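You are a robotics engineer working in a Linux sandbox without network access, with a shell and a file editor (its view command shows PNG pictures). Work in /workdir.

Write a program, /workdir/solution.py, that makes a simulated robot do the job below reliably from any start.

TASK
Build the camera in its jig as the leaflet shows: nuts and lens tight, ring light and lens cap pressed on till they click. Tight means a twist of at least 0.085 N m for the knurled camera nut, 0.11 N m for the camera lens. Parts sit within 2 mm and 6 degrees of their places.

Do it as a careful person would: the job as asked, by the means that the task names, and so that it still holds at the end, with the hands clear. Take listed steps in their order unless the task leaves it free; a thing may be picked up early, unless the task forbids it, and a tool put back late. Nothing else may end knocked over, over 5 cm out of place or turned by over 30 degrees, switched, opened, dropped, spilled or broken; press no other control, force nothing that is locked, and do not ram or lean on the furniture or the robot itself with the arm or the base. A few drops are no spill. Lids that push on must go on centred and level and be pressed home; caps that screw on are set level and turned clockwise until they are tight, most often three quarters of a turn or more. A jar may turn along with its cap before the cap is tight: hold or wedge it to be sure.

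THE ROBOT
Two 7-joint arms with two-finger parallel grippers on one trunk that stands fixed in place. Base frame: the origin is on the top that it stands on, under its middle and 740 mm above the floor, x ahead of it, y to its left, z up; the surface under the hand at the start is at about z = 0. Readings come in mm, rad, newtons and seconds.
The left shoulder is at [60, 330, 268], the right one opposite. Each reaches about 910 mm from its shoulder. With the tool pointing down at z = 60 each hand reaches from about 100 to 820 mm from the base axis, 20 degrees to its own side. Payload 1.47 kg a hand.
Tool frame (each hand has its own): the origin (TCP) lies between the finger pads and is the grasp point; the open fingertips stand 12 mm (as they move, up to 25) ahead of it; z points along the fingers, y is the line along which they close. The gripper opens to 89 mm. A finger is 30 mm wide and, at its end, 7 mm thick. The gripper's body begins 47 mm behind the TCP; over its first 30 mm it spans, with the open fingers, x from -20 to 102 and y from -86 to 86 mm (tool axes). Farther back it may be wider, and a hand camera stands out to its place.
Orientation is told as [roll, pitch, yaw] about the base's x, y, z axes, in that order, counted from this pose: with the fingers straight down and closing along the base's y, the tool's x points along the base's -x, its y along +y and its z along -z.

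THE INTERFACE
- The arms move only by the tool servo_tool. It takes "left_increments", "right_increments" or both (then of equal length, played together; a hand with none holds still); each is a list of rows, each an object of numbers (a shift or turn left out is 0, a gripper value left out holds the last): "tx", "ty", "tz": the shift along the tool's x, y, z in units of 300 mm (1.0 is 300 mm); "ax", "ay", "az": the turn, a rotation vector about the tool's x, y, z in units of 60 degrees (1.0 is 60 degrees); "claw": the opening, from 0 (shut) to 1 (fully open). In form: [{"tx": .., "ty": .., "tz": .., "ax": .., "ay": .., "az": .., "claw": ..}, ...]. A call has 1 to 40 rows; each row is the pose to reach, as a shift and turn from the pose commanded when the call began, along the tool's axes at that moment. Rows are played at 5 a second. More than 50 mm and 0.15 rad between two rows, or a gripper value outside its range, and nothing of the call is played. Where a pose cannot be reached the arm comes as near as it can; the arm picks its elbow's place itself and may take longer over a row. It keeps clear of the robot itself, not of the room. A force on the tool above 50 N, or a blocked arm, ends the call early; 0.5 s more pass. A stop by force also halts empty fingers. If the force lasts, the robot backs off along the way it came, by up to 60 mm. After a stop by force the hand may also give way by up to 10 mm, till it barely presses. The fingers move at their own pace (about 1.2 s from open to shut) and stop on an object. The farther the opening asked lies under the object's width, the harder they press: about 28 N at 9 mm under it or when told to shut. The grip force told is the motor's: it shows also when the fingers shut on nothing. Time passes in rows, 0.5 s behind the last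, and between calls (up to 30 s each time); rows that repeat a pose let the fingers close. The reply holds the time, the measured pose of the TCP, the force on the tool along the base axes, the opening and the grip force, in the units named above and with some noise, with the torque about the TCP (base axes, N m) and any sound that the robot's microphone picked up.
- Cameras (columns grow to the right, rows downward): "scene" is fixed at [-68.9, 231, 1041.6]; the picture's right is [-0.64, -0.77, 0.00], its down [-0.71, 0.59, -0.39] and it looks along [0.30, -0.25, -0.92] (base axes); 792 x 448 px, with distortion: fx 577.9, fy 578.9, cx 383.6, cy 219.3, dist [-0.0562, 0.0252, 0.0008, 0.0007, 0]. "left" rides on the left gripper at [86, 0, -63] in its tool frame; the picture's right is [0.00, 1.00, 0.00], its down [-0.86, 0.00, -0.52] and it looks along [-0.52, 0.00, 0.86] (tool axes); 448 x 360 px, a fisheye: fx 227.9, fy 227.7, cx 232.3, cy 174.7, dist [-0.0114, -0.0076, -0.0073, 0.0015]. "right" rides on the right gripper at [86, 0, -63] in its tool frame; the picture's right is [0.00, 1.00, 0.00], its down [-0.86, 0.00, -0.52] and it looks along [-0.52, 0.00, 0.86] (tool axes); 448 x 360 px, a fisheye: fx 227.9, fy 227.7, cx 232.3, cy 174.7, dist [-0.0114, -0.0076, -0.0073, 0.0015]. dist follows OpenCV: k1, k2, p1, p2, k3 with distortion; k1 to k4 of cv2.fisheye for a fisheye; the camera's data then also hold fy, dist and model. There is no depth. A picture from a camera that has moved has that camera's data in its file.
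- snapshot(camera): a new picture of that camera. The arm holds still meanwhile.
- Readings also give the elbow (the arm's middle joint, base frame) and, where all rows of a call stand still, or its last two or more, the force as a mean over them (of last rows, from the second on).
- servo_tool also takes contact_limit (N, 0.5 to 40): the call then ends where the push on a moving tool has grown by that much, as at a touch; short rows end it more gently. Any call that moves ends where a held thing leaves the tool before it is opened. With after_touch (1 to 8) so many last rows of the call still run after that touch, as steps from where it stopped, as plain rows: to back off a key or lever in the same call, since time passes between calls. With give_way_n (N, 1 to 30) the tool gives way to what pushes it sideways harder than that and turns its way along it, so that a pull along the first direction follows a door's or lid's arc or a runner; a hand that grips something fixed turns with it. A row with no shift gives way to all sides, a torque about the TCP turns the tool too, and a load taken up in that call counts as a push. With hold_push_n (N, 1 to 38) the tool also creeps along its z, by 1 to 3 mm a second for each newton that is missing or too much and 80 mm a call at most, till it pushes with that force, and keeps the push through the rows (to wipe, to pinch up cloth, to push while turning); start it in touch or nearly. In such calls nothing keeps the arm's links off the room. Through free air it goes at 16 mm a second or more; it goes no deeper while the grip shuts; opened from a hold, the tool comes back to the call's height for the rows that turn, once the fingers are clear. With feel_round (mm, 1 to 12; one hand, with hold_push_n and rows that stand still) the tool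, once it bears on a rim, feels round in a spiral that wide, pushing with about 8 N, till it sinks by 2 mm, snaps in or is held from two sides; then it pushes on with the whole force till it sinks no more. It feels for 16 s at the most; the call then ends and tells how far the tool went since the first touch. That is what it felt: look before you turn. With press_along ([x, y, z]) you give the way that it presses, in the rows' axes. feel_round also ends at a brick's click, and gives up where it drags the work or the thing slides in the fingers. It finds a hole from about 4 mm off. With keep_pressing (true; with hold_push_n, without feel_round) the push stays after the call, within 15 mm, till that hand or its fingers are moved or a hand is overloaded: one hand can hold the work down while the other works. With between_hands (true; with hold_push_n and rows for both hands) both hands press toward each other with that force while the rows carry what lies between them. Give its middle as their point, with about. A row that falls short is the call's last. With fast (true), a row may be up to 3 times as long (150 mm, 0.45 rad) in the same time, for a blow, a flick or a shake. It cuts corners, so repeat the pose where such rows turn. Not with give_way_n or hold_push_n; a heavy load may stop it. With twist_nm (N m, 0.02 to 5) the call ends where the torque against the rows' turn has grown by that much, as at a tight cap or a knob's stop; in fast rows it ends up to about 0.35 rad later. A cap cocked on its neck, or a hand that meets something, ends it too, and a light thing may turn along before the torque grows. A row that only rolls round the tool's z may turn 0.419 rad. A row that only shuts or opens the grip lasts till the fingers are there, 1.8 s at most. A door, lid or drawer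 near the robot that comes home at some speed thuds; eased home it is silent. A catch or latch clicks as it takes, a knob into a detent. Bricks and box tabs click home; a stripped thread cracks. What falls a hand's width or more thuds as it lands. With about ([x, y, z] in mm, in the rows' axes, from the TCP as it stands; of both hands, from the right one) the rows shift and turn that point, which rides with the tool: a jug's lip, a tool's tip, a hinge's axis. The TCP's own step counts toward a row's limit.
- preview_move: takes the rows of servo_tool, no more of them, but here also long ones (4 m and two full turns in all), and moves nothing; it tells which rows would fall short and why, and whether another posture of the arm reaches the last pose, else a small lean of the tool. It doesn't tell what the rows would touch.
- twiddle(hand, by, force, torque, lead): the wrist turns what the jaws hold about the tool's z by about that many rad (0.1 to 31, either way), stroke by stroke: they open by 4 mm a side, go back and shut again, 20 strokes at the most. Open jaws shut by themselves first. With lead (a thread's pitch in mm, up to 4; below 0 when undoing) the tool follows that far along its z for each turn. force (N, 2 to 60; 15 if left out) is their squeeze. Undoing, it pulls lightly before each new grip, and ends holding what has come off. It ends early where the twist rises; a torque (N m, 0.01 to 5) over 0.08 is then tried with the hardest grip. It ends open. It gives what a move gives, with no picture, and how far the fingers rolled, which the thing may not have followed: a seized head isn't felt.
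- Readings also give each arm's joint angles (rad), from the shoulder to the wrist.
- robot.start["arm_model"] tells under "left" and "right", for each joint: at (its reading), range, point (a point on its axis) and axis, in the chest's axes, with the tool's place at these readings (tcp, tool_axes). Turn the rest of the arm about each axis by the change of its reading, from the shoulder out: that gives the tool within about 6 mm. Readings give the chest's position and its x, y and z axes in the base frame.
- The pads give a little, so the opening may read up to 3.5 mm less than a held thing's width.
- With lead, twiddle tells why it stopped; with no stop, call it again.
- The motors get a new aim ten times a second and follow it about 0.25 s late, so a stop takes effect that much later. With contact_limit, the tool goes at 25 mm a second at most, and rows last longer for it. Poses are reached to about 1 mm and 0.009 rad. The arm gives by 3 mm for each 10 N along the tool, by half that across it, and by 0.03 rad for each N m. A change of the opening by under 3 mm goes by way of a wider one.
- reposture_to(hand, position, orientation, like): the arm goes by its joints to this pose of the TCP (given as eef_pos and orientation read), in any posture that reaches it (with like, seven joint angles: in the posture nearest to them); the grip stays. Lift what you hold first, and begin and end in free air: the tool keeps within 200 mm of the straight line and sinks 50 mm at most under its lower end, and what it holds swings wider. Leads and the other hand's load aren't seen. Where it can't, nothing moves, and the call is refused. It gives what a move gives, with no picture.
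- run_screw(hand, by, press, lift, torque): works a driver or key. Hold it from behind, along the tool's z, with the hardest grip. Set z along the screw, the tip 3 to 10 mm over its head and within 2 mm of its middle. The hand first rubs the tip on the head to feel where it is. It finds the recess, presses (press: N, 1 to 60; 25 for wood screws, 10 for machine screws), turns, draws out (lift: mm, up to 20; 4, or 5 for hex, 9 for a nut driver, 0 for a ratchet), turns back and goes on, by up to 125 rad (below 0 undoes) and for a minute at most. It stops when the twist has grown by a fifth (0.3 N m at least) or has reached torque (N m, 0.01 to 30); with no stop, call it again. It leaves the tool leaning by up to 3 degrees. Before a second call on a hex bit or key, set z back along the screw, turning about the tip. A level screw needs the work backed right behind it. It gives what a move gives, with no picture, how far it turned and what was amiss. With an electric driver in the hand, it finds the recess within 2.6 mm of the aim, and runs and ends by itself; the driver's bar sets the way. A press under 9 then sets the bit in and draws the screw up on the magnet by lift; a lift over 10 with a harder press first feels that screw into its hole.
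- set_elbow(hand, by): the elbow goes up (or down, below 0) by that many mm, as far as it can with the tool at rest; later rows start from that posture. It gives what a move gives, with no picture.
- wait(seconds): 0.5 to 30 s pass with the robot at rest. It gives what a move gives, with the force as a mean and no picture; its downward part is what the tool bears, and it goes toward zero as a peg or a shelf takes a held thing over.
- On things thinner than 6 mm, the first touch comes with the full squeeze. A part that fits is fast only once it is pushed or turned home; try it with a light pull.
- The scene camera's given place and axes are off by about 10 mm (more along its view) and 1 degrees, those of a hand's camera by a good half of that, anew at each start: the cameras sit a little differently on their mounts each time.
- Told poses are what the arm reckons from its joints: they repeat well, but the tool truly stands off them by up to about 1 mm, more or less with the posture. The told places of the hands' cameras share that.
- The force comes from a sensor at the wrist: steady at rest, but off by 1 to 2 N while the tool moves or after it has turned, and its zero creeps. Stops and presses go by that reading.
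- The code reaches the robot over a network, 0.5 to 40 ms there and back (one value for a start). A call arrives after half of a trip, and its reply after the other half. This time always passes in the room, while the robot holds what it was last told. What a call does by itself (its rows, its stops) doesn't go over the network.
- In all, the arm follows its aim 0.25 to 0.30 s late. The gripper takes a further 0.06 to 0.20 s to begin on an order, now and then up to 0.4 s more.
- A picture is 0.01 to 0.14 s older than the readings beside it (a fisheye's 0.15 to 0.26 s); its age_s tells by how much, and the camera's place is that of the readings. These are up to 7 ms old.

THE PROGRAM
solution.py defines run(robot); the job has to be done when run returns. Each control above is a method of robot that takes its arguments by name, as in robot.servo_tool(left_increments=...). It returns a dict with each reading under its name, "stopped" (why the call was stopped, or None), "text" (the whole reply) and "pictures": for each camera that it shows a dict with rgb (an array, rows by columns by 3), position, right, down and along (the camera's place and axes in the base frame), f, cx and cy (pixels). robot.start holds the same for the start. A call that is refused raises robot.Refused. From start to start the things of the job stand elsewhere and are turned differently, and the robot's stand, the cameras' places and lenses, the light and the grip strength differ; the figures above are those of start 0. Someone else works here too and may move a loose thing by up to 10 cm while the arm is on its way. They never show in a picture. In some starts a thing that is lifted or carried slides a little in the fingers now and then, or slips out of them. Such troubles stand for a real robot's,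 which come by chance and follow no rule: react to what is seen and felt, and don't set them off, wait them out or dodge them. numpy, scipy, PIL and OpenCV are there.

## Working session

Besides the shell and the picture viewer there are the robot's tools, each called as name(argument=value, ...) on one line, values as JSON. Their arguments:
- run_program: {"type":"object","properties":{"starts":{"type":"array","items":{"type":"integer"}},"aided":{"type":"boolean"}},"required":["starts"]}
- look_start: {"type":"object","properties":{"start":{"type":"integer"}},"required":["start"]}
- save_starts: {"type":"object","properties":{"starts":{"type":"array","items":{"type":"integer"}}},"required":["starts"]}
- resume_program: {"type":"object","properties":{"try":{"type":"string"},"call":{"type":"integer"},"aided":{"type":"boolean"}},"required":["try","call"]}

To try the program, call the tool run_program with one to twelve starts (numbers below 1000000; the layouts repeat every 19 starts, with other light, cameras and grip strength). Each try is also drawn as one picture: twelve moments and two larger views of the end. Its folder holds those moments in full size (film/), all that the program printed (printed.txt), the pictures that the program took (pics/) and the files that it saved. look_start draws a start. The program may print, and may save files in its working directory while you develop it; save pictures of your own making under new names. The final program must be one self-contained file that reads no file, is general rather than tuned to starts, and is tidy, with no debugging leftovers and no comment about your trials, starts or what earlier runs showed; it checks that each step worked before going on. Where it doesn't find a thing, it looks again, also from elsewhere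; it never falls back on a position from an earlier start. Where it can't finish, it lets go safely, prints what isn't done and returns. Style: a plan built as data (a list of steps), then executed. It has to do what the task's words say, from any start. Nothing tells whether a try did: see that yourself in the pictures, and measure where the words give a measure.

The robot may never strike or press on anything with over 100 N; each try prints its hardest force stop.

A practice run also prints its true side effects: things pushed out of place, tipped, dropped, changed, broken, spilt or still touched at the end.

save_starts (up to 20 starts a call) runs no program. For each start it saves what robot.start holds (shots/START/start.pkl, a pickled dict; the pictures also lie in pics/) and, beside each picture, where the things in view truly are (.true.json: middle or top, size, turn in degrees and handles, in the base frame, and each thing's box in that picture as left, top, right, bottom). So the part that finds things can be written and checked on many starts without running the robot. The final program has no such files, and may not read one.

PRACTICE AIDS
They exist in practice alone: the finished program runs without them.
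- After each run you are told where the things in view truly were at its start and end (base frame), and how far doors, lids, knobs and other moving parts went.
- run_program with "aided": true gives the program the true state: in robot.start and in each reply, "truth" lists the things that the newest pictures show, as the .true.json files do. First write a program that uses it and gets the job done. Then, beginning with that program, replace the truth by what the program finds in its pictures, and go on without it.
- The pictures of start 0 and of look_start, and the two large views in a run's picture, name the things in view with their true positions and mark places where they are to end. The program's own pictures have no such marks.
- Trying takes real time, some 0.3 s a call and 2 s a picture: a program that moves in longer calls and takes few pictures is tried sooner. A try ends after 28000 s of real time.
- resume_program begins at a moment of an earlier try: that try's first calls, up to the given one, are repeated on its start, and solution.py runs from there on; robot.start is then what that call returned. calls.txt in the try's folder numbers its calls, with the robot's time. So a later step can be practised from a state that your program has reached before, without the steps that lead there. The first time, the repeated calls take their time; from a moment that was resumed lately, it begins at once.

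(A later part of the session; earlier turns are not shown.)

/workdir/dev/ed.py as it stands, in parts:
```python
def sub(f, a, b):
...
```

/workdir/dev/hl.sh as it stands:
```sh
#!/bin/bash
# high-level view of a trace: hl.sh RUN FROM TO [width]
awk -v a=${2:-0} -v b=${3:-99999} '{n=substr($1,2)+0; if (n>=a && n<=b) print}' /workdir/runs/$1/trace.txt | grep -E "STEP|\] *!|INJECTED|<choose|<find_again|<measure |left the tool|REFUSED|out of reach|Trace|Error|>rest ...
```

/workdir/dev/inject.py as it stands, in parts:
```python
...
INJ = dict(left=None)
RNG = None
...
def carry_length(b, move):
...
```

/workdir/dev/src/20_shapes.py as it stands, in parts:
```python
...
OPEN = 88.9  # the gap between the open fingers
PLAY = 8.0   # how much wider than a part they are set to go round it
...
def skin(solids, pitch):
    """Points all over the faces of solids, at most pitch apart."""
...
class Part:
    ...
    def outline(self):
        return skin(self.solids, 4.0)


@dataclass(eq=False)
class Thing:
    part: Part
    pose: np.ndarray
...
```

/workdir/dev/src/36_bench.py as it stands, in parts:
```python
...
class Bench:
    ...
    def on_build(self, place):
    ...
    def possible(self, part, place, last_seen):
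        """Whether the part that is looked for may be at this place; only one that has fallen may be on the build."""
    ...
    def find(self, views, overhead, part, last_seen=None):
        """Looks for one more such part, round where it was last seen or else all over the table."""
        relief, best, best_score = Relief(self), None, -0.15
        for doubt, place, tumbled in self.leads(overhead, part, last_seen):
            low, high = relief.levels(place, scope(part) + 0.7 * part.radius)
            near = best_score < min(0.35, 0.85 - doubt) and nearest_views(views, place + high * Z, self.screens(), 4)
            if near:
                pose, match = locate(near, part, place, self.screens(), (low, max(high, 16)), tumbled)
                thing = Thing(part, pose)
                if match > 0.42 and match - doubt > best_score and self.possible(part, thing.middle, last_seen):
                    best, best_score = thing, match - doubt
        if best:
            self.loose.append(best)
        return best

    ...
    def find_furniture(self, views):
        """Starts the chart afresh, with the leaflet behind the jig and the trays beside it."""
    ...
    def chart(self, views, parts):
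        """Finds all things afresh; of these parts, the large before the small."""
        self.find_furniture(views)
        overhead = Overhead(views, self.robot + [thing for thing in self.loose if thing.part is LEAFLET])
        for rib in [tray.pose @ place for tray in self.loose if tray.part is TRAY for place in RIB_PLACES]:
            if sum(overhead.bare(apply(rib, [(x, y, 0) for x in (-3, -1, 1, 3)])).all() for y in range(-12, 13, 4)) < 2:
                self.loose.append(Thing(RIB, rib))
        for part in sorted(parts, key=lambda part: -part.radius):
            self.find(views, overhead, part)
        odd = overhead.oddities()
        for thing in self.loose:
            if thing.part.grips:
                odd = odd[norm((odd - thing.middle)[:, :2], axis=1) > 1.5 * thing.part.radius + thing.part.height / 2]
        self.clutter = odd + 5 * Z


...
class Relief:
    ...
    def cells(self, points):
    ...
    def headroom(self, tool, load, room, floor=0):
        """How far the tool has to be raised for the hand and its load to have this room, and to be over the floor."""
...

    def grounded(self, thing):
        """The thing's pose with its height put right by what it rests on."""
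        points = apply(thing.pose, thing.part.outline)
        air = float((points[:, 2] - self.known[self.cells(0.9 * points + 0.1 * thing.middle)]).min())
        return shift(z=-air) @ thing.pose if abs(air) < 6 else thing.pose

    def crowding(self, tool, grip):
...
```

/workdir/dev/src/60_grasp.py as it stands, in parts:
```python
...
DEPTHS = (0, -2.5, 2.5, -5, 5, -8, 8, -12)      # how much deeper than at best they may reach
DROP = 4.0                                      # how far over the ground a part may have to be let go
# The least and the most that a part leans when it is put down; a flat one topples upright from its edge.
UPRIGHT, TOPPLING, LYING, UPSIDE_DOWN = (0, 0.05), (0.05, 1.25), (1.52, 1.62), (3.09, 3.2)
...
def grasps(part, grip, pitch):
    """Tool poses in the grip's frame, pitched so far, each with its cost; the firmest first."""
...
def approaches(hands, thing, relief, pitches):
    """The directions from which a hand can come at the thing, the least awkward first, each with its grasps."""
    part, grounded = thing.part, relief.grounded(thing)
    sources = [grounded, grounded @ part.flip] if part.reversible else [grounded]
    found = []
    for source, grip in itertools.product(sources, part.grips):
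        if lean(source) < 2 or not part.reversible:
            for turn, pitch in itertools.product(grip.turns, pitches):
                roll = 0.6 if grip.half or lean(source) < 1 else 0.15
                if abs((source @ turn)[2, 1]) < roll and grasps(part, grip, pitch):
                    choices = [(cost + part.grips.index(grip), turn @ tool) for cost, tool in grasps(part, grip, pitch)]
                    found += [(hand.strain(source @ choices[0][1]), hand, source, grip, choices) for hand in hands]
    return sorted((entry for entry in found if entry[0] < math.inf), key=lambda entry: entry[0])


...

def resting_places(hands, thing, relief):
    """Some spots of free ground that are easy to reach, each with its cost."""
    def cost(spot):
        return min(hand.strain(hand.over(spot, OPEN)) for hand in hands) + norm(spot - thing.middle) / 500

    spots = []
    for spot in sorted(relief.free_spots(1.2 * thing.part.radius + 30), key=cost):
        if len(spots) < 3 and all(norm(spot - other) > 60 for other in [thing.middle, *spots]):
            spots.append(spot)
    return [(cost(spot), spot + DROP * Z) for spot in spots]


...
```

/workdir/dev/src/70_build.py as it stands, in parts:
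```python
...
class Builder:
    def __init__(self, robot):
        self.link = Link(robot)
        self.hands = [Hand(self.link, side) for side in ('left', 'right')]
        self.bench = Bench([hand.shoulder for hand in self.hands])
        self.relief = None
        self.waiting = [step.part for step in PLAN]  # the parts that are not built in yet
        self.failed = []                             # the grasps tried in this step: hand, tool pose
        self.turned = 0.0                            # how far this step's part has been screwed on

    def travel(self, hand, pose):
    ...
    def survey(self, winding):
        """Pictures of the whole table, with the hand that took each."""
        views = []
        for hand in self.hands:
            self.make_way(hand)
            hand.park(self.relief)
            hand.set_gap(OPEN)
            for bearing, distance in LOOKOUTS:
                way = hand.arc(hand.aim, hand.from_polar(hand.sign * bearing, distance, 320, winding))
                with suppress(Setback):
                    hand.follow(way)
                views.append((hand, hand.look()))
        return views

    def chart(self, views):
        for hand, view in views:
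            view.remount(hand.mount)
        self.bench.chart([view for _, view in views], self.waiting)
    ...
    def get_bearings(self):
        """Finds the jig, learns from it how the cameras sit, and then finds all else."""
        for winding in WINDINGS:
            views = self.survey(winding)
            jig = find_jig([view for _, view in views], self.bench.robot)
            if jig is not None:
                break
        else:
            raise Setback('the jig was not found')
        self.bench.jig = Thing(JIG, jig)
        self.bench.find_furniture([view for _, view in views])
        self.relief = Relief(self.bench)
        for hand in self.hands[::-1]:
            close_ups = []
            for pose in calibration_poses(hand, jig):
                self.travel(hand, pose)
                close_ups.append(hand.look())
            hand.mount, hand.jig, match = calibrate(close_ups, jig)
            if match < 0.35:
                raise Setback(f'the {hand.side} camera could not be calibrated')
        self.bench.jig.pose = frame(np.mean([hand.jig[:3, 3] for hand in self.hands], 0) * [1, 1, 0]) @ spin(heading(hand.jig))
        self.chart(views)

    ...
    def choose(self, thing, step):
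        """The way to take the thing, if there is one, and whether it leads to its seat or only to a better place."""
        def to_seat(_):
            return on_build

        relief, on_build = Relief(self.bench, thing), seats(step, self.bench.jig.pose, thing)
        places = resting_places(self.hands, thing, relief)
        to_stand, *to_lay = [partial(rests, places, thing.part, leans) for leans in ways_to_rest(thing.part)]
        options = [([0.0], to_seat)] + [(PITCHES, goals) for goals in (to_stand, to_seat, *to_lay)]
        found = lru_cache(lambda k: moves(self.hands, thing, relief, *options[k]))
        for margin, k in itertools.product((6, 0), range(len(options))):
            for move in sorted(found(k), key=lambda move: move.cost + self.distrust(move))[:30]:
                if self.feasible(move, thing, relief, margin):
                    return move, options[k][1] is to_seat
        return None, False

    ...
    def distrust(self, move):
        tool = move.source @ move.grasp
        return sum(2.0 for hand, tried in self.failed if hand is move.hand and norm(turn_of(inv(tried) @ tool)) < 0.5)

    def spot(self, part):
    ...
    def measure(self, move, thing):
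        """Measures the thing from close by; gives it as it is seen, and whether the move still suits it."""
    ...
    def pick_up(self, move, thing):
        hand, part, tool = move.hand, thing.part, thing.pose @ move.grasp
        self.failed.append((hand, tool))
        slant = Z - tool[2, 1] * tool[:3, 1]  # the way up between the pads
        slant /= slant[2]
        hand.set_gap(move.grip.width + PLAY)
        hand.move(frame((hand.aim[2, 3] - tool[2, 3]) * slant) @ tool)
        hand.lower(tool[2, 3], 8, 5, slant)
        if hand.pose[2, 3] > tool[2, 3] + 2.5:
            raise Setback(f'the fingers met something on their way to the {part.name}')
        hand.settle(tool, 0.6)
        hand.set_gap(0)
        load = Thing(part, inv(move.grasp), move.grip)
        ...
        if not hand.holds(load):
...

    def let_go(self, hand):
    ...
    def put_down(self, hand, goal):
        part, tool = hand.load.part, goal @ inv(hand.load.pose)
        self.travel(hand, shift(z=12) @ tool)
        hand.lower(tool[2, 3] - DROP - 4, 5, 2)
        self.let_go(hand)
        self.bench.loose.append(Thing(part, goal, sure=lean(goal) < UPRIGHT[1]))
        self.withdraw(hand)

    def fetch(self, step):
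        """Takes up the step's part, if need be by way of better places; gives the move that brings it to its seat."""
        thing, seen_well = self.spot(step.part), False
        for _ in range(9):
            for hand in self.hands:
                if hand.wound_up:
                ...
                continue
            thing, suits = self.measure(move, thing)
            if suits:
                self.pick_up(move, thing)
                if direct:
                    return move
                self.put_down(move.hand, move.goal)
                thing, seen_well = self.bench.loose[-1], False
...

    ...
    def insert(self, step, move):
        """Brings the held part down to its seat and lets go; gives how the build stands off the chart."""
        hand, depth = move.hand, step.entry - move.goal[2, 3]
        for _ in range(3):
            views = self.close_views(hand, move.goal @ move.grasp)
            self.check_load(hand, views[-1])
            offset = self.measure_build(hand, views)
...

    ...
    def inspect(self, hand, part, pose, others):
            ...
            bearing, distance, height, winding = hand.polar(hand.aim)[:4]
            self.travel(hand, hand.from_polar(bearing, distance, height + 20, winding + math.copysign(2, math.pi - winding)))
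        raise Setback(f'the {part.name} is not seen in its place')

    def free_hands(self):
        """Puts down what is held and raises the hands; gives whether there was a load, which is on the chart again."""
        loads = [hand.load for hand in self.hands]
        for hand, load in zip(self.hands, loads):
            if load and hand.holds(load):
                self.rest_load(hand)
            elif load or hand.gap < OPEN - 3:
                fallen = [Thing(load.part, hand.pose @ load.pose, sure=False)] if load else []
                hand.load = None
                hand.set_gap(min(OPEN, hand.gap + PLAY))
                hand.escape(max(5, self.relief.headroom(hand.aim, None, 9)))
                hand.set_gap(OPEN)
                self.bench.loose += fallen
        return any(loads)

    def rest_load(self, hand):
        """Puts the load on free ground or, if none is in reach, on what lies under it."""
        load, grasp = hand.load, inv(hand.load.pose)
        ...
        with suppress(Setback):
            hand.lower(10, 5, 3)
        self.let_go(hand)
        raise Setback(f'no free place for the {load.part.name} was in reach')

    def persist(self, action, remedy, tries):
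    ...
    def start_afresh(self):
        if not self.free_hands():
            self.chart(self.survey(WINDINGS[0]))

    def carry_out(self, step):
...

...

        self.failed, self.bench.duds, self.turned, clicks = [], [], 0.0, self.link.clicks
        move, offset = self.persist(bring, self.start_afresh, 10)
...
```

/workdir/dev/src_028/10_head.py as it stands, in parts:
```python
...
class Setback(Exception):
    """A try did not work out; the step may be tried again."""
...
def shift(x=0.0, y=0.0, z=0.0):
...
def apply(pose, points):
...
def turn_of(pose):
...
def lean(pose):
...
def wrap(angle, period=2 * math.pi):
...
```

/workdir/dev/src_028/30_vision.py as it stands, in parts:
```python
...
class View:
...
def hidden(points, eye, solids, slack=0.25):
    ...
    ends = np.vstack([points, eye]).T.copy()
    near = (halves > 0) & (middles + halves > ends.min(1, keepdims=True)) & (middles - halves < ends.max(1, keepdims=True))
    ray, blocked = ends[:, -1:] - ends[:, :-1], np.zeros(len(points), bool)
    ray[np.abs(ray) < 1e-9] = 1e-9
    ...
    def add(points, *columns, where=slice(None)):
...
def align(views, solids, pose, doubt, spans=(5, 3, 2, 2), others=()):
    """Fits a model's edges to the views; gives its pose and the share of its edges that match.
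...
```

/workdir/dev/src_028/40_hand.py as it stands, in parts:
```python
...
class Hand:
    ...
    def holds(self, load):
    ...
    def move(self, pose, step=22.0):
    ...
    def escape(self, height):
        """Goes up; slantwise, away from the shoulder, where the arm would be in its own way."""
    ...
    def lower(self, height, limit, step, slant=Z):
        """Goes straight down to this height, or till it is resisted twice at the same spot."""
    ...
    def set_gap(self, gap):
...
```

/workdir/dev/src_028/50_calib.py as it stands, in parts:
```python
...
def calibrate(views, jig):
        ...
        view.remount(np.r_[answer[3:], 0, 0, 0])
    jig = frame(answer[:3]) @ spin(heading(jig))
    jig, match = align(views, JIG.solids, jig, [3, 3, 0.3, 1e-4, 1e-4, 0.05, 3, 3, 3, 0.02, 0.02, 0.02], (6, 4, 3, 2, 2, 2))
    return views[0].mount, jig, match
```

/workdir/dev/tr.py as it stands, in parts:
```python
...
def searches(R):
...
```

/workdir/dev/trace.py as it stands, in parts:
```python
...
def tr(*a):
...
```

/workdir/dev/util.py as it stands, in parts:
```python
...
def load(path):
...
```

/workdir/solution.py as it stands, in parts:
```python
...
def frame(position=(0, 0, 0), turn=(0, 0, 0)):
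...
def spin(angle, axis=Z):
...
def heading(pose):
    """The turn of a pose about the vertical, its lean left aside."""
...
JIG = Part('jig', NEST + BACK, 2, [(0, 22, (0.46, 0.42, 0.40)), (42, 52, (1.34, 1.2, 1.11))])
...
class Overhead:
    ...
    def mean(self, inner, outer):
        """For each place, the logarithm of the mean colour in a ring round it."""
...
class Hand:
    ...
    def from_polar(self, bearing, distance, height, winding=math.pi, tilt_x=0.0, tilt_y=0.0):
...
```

```bash
cd /workdir/dev; ./hl.sh 028_start46 150 270 170 | head -40; V=1 python3 tr.py 46:205 44:176 40:172 2>&1 | cut -c1-160; grep -h "^\[\(176\|205\) .*>find_again" ../runs/028_start4[46]/trace.txt | cut -c1-250; cat vw.py
```

```text
[173 311s] <choose (Move(5.5 left w48 grasp[ 0 -5. 20.7 0 0 -90 ] toollean12/0 goal[305.1 30.0 35. 0 0 0.1] lean0) True) 
[179 319s] <measure (power board@[325.7 128.2 5.7 14.1 -0.5 0.1] lean14 true[326.0, 127.0, 11.0]/13 err[0 0 0.] True) 1s
[191 336s] !check_load the power board slipped out of the fingers
[205 353s] <find_again power board@[ 305.4 30.0 39.6 -127.4 127.1 0 ] lean180 true[305.0, 30.0, 41.0]/0 err[ 0 0 -7.] 4s
[206 353s] <choose (Move(4.9 left w48 grasp[ 24.4 0 -19.7 0 130 0 ] toollean50/60 goal[ 475.4 287.3 22.5 -88.1 -23.6 -125.9] lean70) False) 18s
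[211 381s] <find_again power board@[306.0 30.1 35.2 0 0 -0.6] lean0 true[305.0, 30.0, 41.0]/0 err[ 1. 0 -0.] 158s
[211 381s] <measure (power board@[306.0 30.1 35.2 0 0 179.3] lean0 true[305.0, 30.0, 41.0]/0 err[ 1. 0 -0.] False) 159s
[215 420s] <choose (Move(3.5 right w48 grasp[ 0 0 18.2 0 0 0 ] toollean0/0 goal[ 305.1 30.0 35. 0 0 -179.8] lean0) True) 1s
[220 428s] <find_again power board@[305.4 30.1 36.1 0 0 -0.9] lean0 true[305.0, 30.0, 41.0]/0 err[0 0 1.] 3s
[221 428s] <measure (power board@[305.4 30.1 36.1 0 0 179.0] lean0 true[305.0, 30.0, 41.0]/0 err[0 0 1.] True) 5s
[235 451s] align d[-0.1 -0.1 -1.1] match 0.5
[235 451s] align d[-0.4 -0.0 0.0] match 0.9
[248 470s] align d[ 0.2 0.2 0 ] match 0.5
[248 470s] ==================== STEP 1 <spacer(19, -19)>
[249 470s] <choose (Move(1.7 right w12 grasp[ 0 0 31.9 0 0 -90 ] toollean0/0 goal[324.1 11.1 36.6 0 0 0.1] lean0) True) 2s
[255 478s] <measure (spacer@[273.1 120.7 0.1 0 0 0 ] lean0 true[273.0, 121.0, 8.0]/0 err[ 0 0 0.] True) 
[263 491s] INJECTED spacer [304. 52.3 103. 0 0 0.0]
       3 [314.  20.   0.] ((np.float32(15.5), np.float32(78.0)), False) [ 305.4   30.    39.7 -127.4  127.2    0. ] lean 180 0.49
46:205 power board ('BAD [ 0.  0. -7.] 180/0', array([ 0., -0., 34.])) 6s
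       3 [282.   8.   0.] ((np.float32(22.5), np.float32(36.6)), True) [ 293.7    6.1   26.1  125.9    3.  -125.9] lean 90 0.54
       3 [340.   1.   0.] ((np.float32(15.5), np.float32(36.6)), True) [328.8   0.6  23.2 -67.7  70.3  67.7] lean 90 0.48
       3 [296.   8.   0.] ((np.float32(22.5), np.float32(36.6)), True) [277.6   5.6  25.8  -1.5  90.    1.5] lean 90 0.56
       3 [304.  19.   0.] ((np.float32(36.6), np.float32(46.3)), True) [293.   17.8  45.1   0.4  90.   -0.4] lean 90 0.45
       3 [340.  19.   0.] ((np.float32(15.5), np.float32(36.6)), True) [330.   16.8  25.3  72.7  67.  -72.7] lean 90 0.44
       3 [328.  58.   0.] ((np.float32(15.5), np.float32(36.6)), True) [328.6  58.6  24.1  67.3  70.5 -67.3] lean 90 0.64
       3 [322.  37.   0.] ((np.float32(27.4), np.float32(46.3)), True) [328.9  56.5  33.9  61.9  73.7 -61.9] lean 90 0.46
       3 [268.   1.   0.] ((np.float32(15.5), np.float32(31.0)), True) [ 278.     3.9   24.6 -121.5   11.6  121.5] lean 90 0.41
       3 [304.  37.   0.] ((np.float32(36.6), np.float32(46.3)), True) [301.4  42.7  45.9  -0.4  90.    0.4] lean 90 0.40
       3 [340.  37.   0.] ((np.float32(15.5), np.float32(36.6)), True) [329.8  54.6  31.1  67.7  70.3 -67.7] lean 90 0.52
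       3 [328.  40.   0.] ((np.float32(22.5), np.float32(46.3)), True) [329.5  55.6  29.2  67.6  70.3 -67.6] lean 90 0.53
       3 [286.  37.   0.] ((np.float32(22.5), np.float32(78.0)), True) [281.   37.4  32.5 -72.4  67.2  72.4] lean 90 0.51
       3 [322.  55.   0.] ((np.float32(15.5), np.float32(36.6)), True) [317.   53.5  26.1   0.2  90.   -0.2] lean 90 0.50
       3 [ 350. -122.    0.] ((np.float32(4.9998994), 16), True) [ 353.1 -117.4   10.1   69.1   69.4  -69.1] lean 90 0.57
       3 [304.  55.   0.] ((np.float32(15.5), np.float32(36.6)), True) [299.9  51.3  36.6   0.   90.   -0. ] lean 90 0.54
       3 [340.  55.   0.] ((np.float32(15.5), np.float32(36.6)), True) [329.6  57.9  30.7  67.3  70.5 -67.3] lean 90 0.55
       3 [278.  58.   0.] ((np.float32(15.5), np.float32(78.0)), True) [280.8  42.4  24.5 -68.   70.1  68. ] lean 90 0.60
       3 [328.  10.   0.] ((np.float32(22.5), np.float32(78.0)), True) [317.1   6.2  25.6   0.4  90.   -0.4] lean 90 0.52
       3 [322.  19.   0.] ((np.float32(27.4), np.float32(78.0)), True) [307.5  25.6  77.9   1.8  90.   -1.8] lean 90 0.47
44:176 spacer ('BAD [ 29.  35. -18.] 90/90', array([24., 20., 24.])) 65s
       3 [244.  50.   0.] ((np.float32(0.0), 16), False) [242.8  52.    0.4  11.1 -18.7   0.2] lean 22 0.60
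40:172 spacer ('BAD [1. 0. 2.] 22/90', array([-115.,  -29.,    8.])) 2s
[176 298s]  >find_again  spacer@[321.58 -16.68 113.05   0.16  -0.13 -27.15] lean0 true[300.0, 16.0, 42.0]/90 err[ 22. -33.  79.] (v170 v173 v176)
[205 353s]  >find_again  power board@[305.61  30.65  88.26  -0.     0.17   0.27] lean0 true[305.0, 30.0, 41.0]/0 err[ 1.  1. 53.] (v199 v202 v205)
# vw.py RUN:n[,n..] ... -> pics/a.png
exec(open('/workdir/dev/lg.py').read())
ims = []
for a in sys.argv[1:]:
    name, ns = a.split(':'); R = Run(name)
    for n in map(int, ns.split(',')):
        n = min(R.info, key=lambda k: abs(k - n)); im = R.rgb(n); cv2.putText(im, f'{name[-2:]}:{n}', (5, 18), 0, .6, (255, 0, 255), 2); ims.append(im)
save('a', tile(ims, 4))
```

```bash
cd /workdir/dev; cat > tmp.py <<'EOF'
from ed import sub
sub('20_shapes.py', '''        return skin(self.solids, 4.0)
''', '''        return skin(self.solids, 4.0)

    @cached_property
    def flanks(self):
        return self.outline[norm(self.outline[:, :2], axis=1) > 0.9 * self.radius]
''')
sub('36_bench.py', '''    def grounded(self, thing):
        """The thing's pose with its height put right by what it rests on."""
        points = apply(thing.pose, thing.part.outline)
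        air = float((points[:, 2] - self.known[self.cells(0.9 * points + 0.1 * thing.middle)]).min())
        return shift(z=-air) @ thing.pose if abs(air) < 6 else thing.pose
''', '''    def air(self, thing, points):
        """How far each of these points of the thing stands over what lies under it."""
        points = apply(thing.pose, points)
        return points[:, 2] - self.known[self.cells(0.9 * points + 0.1 * thing.middle)]

    def grounded(self, thing):
        """The thing's pose with its height put right by what it rests on."""
        air = self.air(thing, thing.part.outline).min()
        return shift(z=-air) @ thing.pose if abs(air) < 6 else thing.pose

    def misfit(self, thing):
        """What speaks against the thing's pose: that it floats, is sunk into something, or should topple."""
        part = thing.part
        off = max(self.air(thing, part.outline).min(), -np.quantile(self.air(thing, part.flanks), 0.1))
        aslant = part.radius < 20 and abs(wrap(lean(thing.pose), math.pi / 2)) > 0.25
        return np.clip(0.05 * (off - 2.5), 0, 0.25) + 0.2 * aslant
''')
sub('36_bench.py', '''                thing = Thing(part, pose)
                if match > 0.42 and match - doubt > best_score and self.possible(part, thing.middle, last_seen):
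                    best, best_score = thing, match - doubt
''', '''                thing = Thing(part, pose)
                score = match - doubt - relief.misfit(thing)
                if match > 0.42 and score > best_score and self.possible(part, thing.middle, last_seen):
                    best, best_score = thing, score
''')
sub('36_bench.py', '''        """Finds all things afresh; of these parts, the large before the small."""
        self.find_furniture(views)
''', '''        """Finds all things afresh, but for a part that lies on the build; of the parts, the large before the small."""
        kept = [replace(thing, sure=False) for thing in self.loose if thing.part.grips and self.on_build(thing.middle)]
        self.find_furniture(views)
        self.loose += kept
''')
sub('36_bench.py', '''            self.find(views, overhead, part)
''', '''            if sum(thing.part is part for thing in self.loose) < parts.count(part):
                self.find(views, overhead, part)
''')
sub('60_grasp.py', "DROP = 4.0 ", "DROP = 6.0 ")
sub('60_grasp.py', '''def resting_places(hands, thing, relief):
    """Some spots of free ground that are easy to reach, each with its cost."""''', '''def resting_places(hands, thing, relief, used=()):
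    """Some spots over free ground that are easy to reach and have not been used yet, each with its cost."""''')
sub('60_grasp.py', "norm(spot - other) > 60 for other in [thing.middle, *spots]", "norm((spot - other)[:2]) > 60 for other in [thing.middle, *used, *spots]")
sub('70_build.py', "self.failed = []                             # the grasps tried in this step: hand, tool pose",
    "self.tried = []                              # the moves that have been tried in this step")
sub('70_build.py', "places = resting_places(self.hands, thing, relief)", "places = resting_places(self.hands, thing, relief, [move.source[:3, 3] for move in self.tried[-4:]])")
sub('70_build.py', '''        tool = move.source @ move.grasp
        return sum(2.0 for hand, tried in self.failed if hand is move.hand and norm(turn_of(inv(tried) @ tool)) < 0.5)
''', '''        """What speaks against a move for being like those that have been tried."""
        def alike(other):
            turn = turn_of(inv(other.source @ other.grasp) @ move.source @ move.grasp)
            return 0.7 * (other.grip is move.grip) + 2.0 * (other.hand is move.hand and norm(turn) < 0.5)

        return sum(map(alike, self.tried))
''')
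sub('70_build.py', '''        self.failed.append((hand, tool))
''', '''        self.tried.append(move)
        thing.sure = False
''')
sub('70_build.py', "self.failed, self.bench.duds, self.turned, clicks", "self.tried, self.bench.duds, self.turned, clicks")
sub('70_build.py', "Thing(part, goal, sure=lean(goal) < UPRIGHT[1])", "Thing(part, shift(z=-DROP) @ goal, sure=lean(goal) < UPRIGHT[1])")
sub('70_build.py', "self.travel(hand, shift(z=12) @ tool)", "self.travel(hand, shift(z=6) @ tool)")
sub('70_build.py', '''        for hand, load in zip(self.hands, loads):
            if load and hand.holds(load):
                self.rest_load(hand)
            elif load or hand.gap < OPEN - 3:
                fallen = [Thing(load.part, hand.pose @ load.pose, sure=False)] if load else []
                hand.load = None
                hand.set_gap(min(OPEN, hand.gap + PLAY))
                hand.escape(max(5, self.relief.headroom(hand.aim, None, 9)))
                hand.set_gap(OPEN)
                self.bench.loose += fallen
        return any(loads)

    def rest_load(self, hand):
        """Puts the load on free ground or, if none is in reach, on what lies under it."""''', '''        for hand in self.hands:
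            if hand.load and hand.holds(hand.load):
                self.rest_load(hand)
            if hand.load:
                self.bench.loose.append(Thing(hand.load.part, hand.pose @ hand.load.pose, sure=False))
                hand.load = None
            if hand.gap < OPEN - 3:
                hand.set_gap(min(OPEN, hand.gap + PLAY))
                hand.escape(max(5, self.relief.headroom(hand.aim, None, 9)))
                hand.set_gap(OPEN)
        return any(loads)

    def rest_load(self, hand):
        """Puts the load on free ground or, if none is in reach, brings it down onto what lies under it."""''')
sub('70_build.py', '''            hand.lower(10, 5, 3)
        self.let_go(hand)
        raise Setback(f'no free place for the {load.part.name} was in reach')
''', '''            hand.lower(10, 5, 3)
''')
sub('70_build.py', '''        if not self.free_hands():
            self.chart''', '''        """Frees the hands, and looks over the whole table unless it is known where to look for the part."""
        if not self.free_hands() and all(thing.sure for thing in self.bench.loose):
            self.chart''')
EOF
python3 tmp.py; grep -n "failed" src/*.py *.py | grep -v "^tmp" | head; cat tc1.py; sed -n 21,50p tc.py; (timeout 500 python3 tr.py 44:176 40:172 46:280 46:1012 46:1658 38:112 > a0.txt 2>&1 &) ; timeout 500 python3 tr.py 46:205 46:1767 49:177 42:109 40:325; cat a0.txt
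```

```text
drop.py:13:                b.failed, b.bench.duds = [], []
exec(open('/workdir/dev/tc.py').read().split("if __name__")[0])
for name in sys.argv[1:]: check(name, [next(surveys(Run(name)))[0]])
def check(name, only=None, verbose=False):
    R = Run(name)
    for n, ns, state in surveys(R):
        if only and n not in only: continue
        b = bench_of(state); V = [R.view(k) for k in ns]; t0 = time.process_time()
        waiting = [PARTS[p] for p in state['waiting']]
        b.chart(V, waiting); T = true_things(R, ns); out = []
        for th in b.loose:
            if not th.part.grips: continue
            waiting.remove(th.part)
            c = [t for t in T if t['name'] == TRUE[th.part.name]]
            t = min(c, key=lambda t: norm(np.array(t['centre']) - th.middle)) if c else None
            e = th.middle - t['centre'] if t else np.full(3, 999.)
            bad = norm(e[:2]) > 4 or abs(e[2]) > 5 or (t and tilt_error(th, t) > 12)
            if bad or verbose: out.append(f"{th.part.name} {th.middle} err {e} lean {math.degrees(lean(th.pose)):.0f}/{t and t['tilt']}")
        print(name, n, f'{time.process_time() - t0:.0f}s', 'missing', [p.name for p in waiting], *out, sep=' | ', flush=True)
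if __name__ == '__main__':
    for name in sys.argv[1:]: check(name)
46:205 power board ('BAD [ 0.  0. -7.] 180/0', array([ 0., -0., 34.])) 5s
46:1767 lens cap (' 92/90', array([-89., -85.,  15.])) 214s
49:177 spacer (' 0/0', array([ 7., 22., 45.])) 8s
42:109 power board (' 0/0', array([ 53., 167.,  27.])) 4s
40:325 spacer (' 90/90', array([-18.,  98.,   7.])) 25s
44:176 spacer (' 90/90', array([ -4., -12.,  45.])) 72s
40:172 spacer (' 90/90', array([-115.,  -29.,    6.])) 19s
46:280 spacer (' 90/90', array([-2., 97.,  7.])) 66s
46:1012 shell (' 8/171', array([ 35., 147.,  28.])) 46s
```

```bash
cd /workdir/dev; cat a0.txt | tail -2; (timeout 560 python3 tc1.py 025_start{0,1,2,3,5,6,8,13,16} > a0.txt 2>&1 &) ; timeout 560 python3 tc1.py 026_start{10,11,12,14,15,17,18,23,26,28}; sleep 5; cat a0.txt
```

```text
46:1012 shell (' 8/171', array([ 35., 147.,  28.])) 46s
46:1658 ring light (' 170/168', array([-52., -97.,  11.])) 34s
026_start10 | 77 | 28s | missing | []
026_start11 | 79 | 39s | missing | []
026_start12 | 77 | 33s | missing | []
026_start14 | 77 | 30s | missing | []
026_start15 | 77 | 25s | missing | []
026_start17 | 77 | 62s | missing | []
026_start18 | 77 | 29s | missing | []
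026_start23 | 77 | 27s | missing | []
026_start26 | 77 | 34s | missing | []
026_start28 | 77 | 28s | missing | []
025_start0 | 79 | 33s | missing | []
025_start1 | 77 | 24s | missing | []
025_start2 | 79 | 29s | missing | [] | spacer [271.5   73.36  13.91] err [0.5  1.36 5.91] lean 0/0
025_start3 | 77 | 41s | missing | []
025_start5 | 77 | 31s | missing | []
025_start6 | 77 | 49s | missing | []
025_start8 | 77 | 34s | missing | []
025_start13 | 77 | 27s | missing | []
025_start16 | 77 | 37s | missing | []
```

```bash
cd /workdir/dev; for r in 028_start{38,42,44,46} 026_start{0,3,10}; do tail -1 ../runs/$r/trace.txt; done; ls -la --time-style=full-iso ../runs/028_start{38,39,40,41,42,43,44,45,46,47,48,49}/trace.txt | cut -c30-
```

```text
[825 1346s] real 3083 cpu 346
[1229 2609s] real 7747 cpu 3463
[1058 2351s] real 6296 cpu 2287
[1873 3620s] real 7177 cpu 1163
[592 1314s] real 2471 cpu 171
[672 1376s] real 2640 cpu 198
[747 1580s] real 2705 cpu 243
35 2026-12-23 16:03:59.434552743 +0000 ../runs/028_start38/trace.txt
06 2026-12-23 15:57:19.054552743 +0000 ../runs/028_start39/trace.txt
09 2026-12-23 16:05:39.218552743 +0000 ../runs/028_start40/trace.txt
93 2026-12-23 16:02:05.910552743 +0000 ../runs/028_start41/trace.txt
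07 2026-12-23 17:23:06.634552743 +0000 ../runs/028_start42/trace.txt
50 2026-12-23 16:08:56.142552743 +0000 ../runs/028_start43/trace.txt
98 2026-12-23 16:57:30.922552743 +0000 ../runs/028_start44/trace.txt
99 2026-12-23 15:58:17.062552743 +0000 ../runs/028_start45/trace.txt
77 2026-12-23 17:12:57.942552743 +0000 ../runs/028_start46/trace.txt
71 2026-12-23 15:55:20.358552743 +0000 ../runs/028_start47/trace.txt
32 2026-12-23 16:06:23.550552743 +0000 ../runs/028_start48/trace.txt
53 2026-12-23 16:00:00.530552743 +0000 ../runs/028_start49/trace.txt
```

```bash
cd /workdir/dev; cat > tmp.py <<'EOF'
from ed import sub
sub('70_build.py', '''        """Takes up the step's part, if need be by way of better places; gives the move that brings it to its seat."""''',
'''        """Takes up the step's part, if need be by way of better places; gives the move that brings it to its seat.

        A part that has fallen into its seat is left there.
        """''')
sub('70_build.py', '''            thing, suits = self.measure(move, thing)
            if suits:
''', '''            thing, suits = self.measure(move, thing)
            if direct and norm((thing.pose - move.goal)[:3, 3] * [1, 1, 0.4]) < 2 and lean(thing.pose) < 0.06:
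                self.bench.loose.remove(thing)
                return move._replace(source=thing.pose)
            if suits:
''')
sub('70_build.py', '''        hand, depth = move.hand, step.entry - move.goal[2, 3]
''', '''        hand, depth = move.hand, step.entry - move.goal[2, 3]
        if not hand.load:
            return shift(*(move.source - move.goal)[:2, 3])
''')
sub('70_build.py', '''        self.bench.jig.pose = frame(np.mean([hand.jig[:3, 3] for hand in self.hands], 0) * [1, 1, 0]) @ spin(heading(hand.jig))
''', '''        mean = np.mean([hand.jig for hand in self.hands], 0)
        self.bench.jig.pose = shift(*mean[:2, 3]) @ spin(heading(mean))
''')
sub('70_build.py', '''            self.travel(hand, hand.from_polar(bearing, distance, height + 20, winding + math.copysign(2, math.pi - winding)))
''', '''            winding += math.copysign(2, math.pi - winding)
            self.travel(hand, hand.from_polar(bearing, distance, height + 20, winding))
''')
sub('30_vision.py', '''    near = (halves > 0) & (middles + halves > ends.min(1, keepdims=True)) & (middles - halves < ends.max(1, keepdims=True))
''', '''    low, high = ends.min(1, keepdims=True), ends.max(1, keepdims=True)
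    near = (halves > 0) & (middles + halves > low) & (middles - halves < high)
''')
sub('50_calib.py', '''    jig = frame(answer[:3]) @ spin(heading(jig))
    jig, match = align(views, JIG.solids, jig, [3, 3, 0.3, 1e-4, 1e-4, 0.05, 3, 3, 3, 0.02, 0.02, 0.02], (6, 4, 3, 2, 2, 2))
''', '''    doubt = [3, 3, 0.3, 1e-4, 1e-4, 0.05] + [3, 3, 3, 0.02, 0.02, 0.02]
    jig, match = align(views, JIG.solids, frame(answer[:3]) @ spin(heading(jig)), doubt, (6, 4, 3, 2, 2, 2))
''')
sub('60_grasp.py', '''                    choices = [(cost + part.grips.index(grip), turn @ tool) for cost, tool in grasps(part, grip, pitch)]
''', '''                    unusual = grip is not part.grips[0]
                    choices = [(cost + unusual, turn @ grasp) for cost, grasp in grasps(part, grip, pitch)]
''')
EOF
python3 tmp.py; awk 'length > 120 {print FILENAME": "FNR": "length}' src/*.py
cat > inj2.py <<'EOF'


# ---- dev: one injected drop per step, with the real recovery
_insert = Builder.insert; DONE = set()
def insert(self, step, move):
    global RNG
    if RNG is None: RNG = np.random.default_rng(int(self.link.robot.start['pictures']['scene']['rgb'].sum()) % 1000003 + 1)
    if id(step) not in DONE and move.hand.load:
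        DONE.add(id(step)); L = carry_length(self, move)
        INJ['left'] = RNG.uniform(0, L - 5) if RNG.uniform() < .8 else L + RNG.uniform(-6, 3)
    try: return _insert(self, step, move)
    finally: INJ['left'] = None
Builder.insert = insert
EOF
python3 ts.py 0 4 026_start0; ./build.sh trace.py inject.py inj2.py; python3 -c "
import ast; ast.parse(open('/workdir/solution.py').read())"; rm -f trace.txt
```

```text
Counter({'seat g1': 4})
```

```bash
cd /workdir/dev; cat > tmp.py <<'EOF'
from ed import sub
sub('70_build.py', "if direct and norm((thing.pose - move.goal)[:3, 3] * [1, 1, 0.4]) < 2 and lean(thing.pose) < 0.06:", "if direct and seated(step, thing, move.goal):")
sub('60_grasp.py', '''def resting_places(''', '''def seated(step, thing, seat):
    """Whether the thing lies in this seat already, be it not yet pressed home."""
    slack = [2, 2, 5 if isinstance(step.finish, Click) else 1.5]
    return norm((thing.pose - seat)[:3, 3] / slack) < 1 and lean(thing.pose) < 0.04


def resting_places(''')
EOF
python3 tmp.py; ./build.sh trace.py inject.py inj2.py; python3 -c "
import ast; ast.parse(open('/workdir/solution.py').read())"
```

```text
(no output)
```

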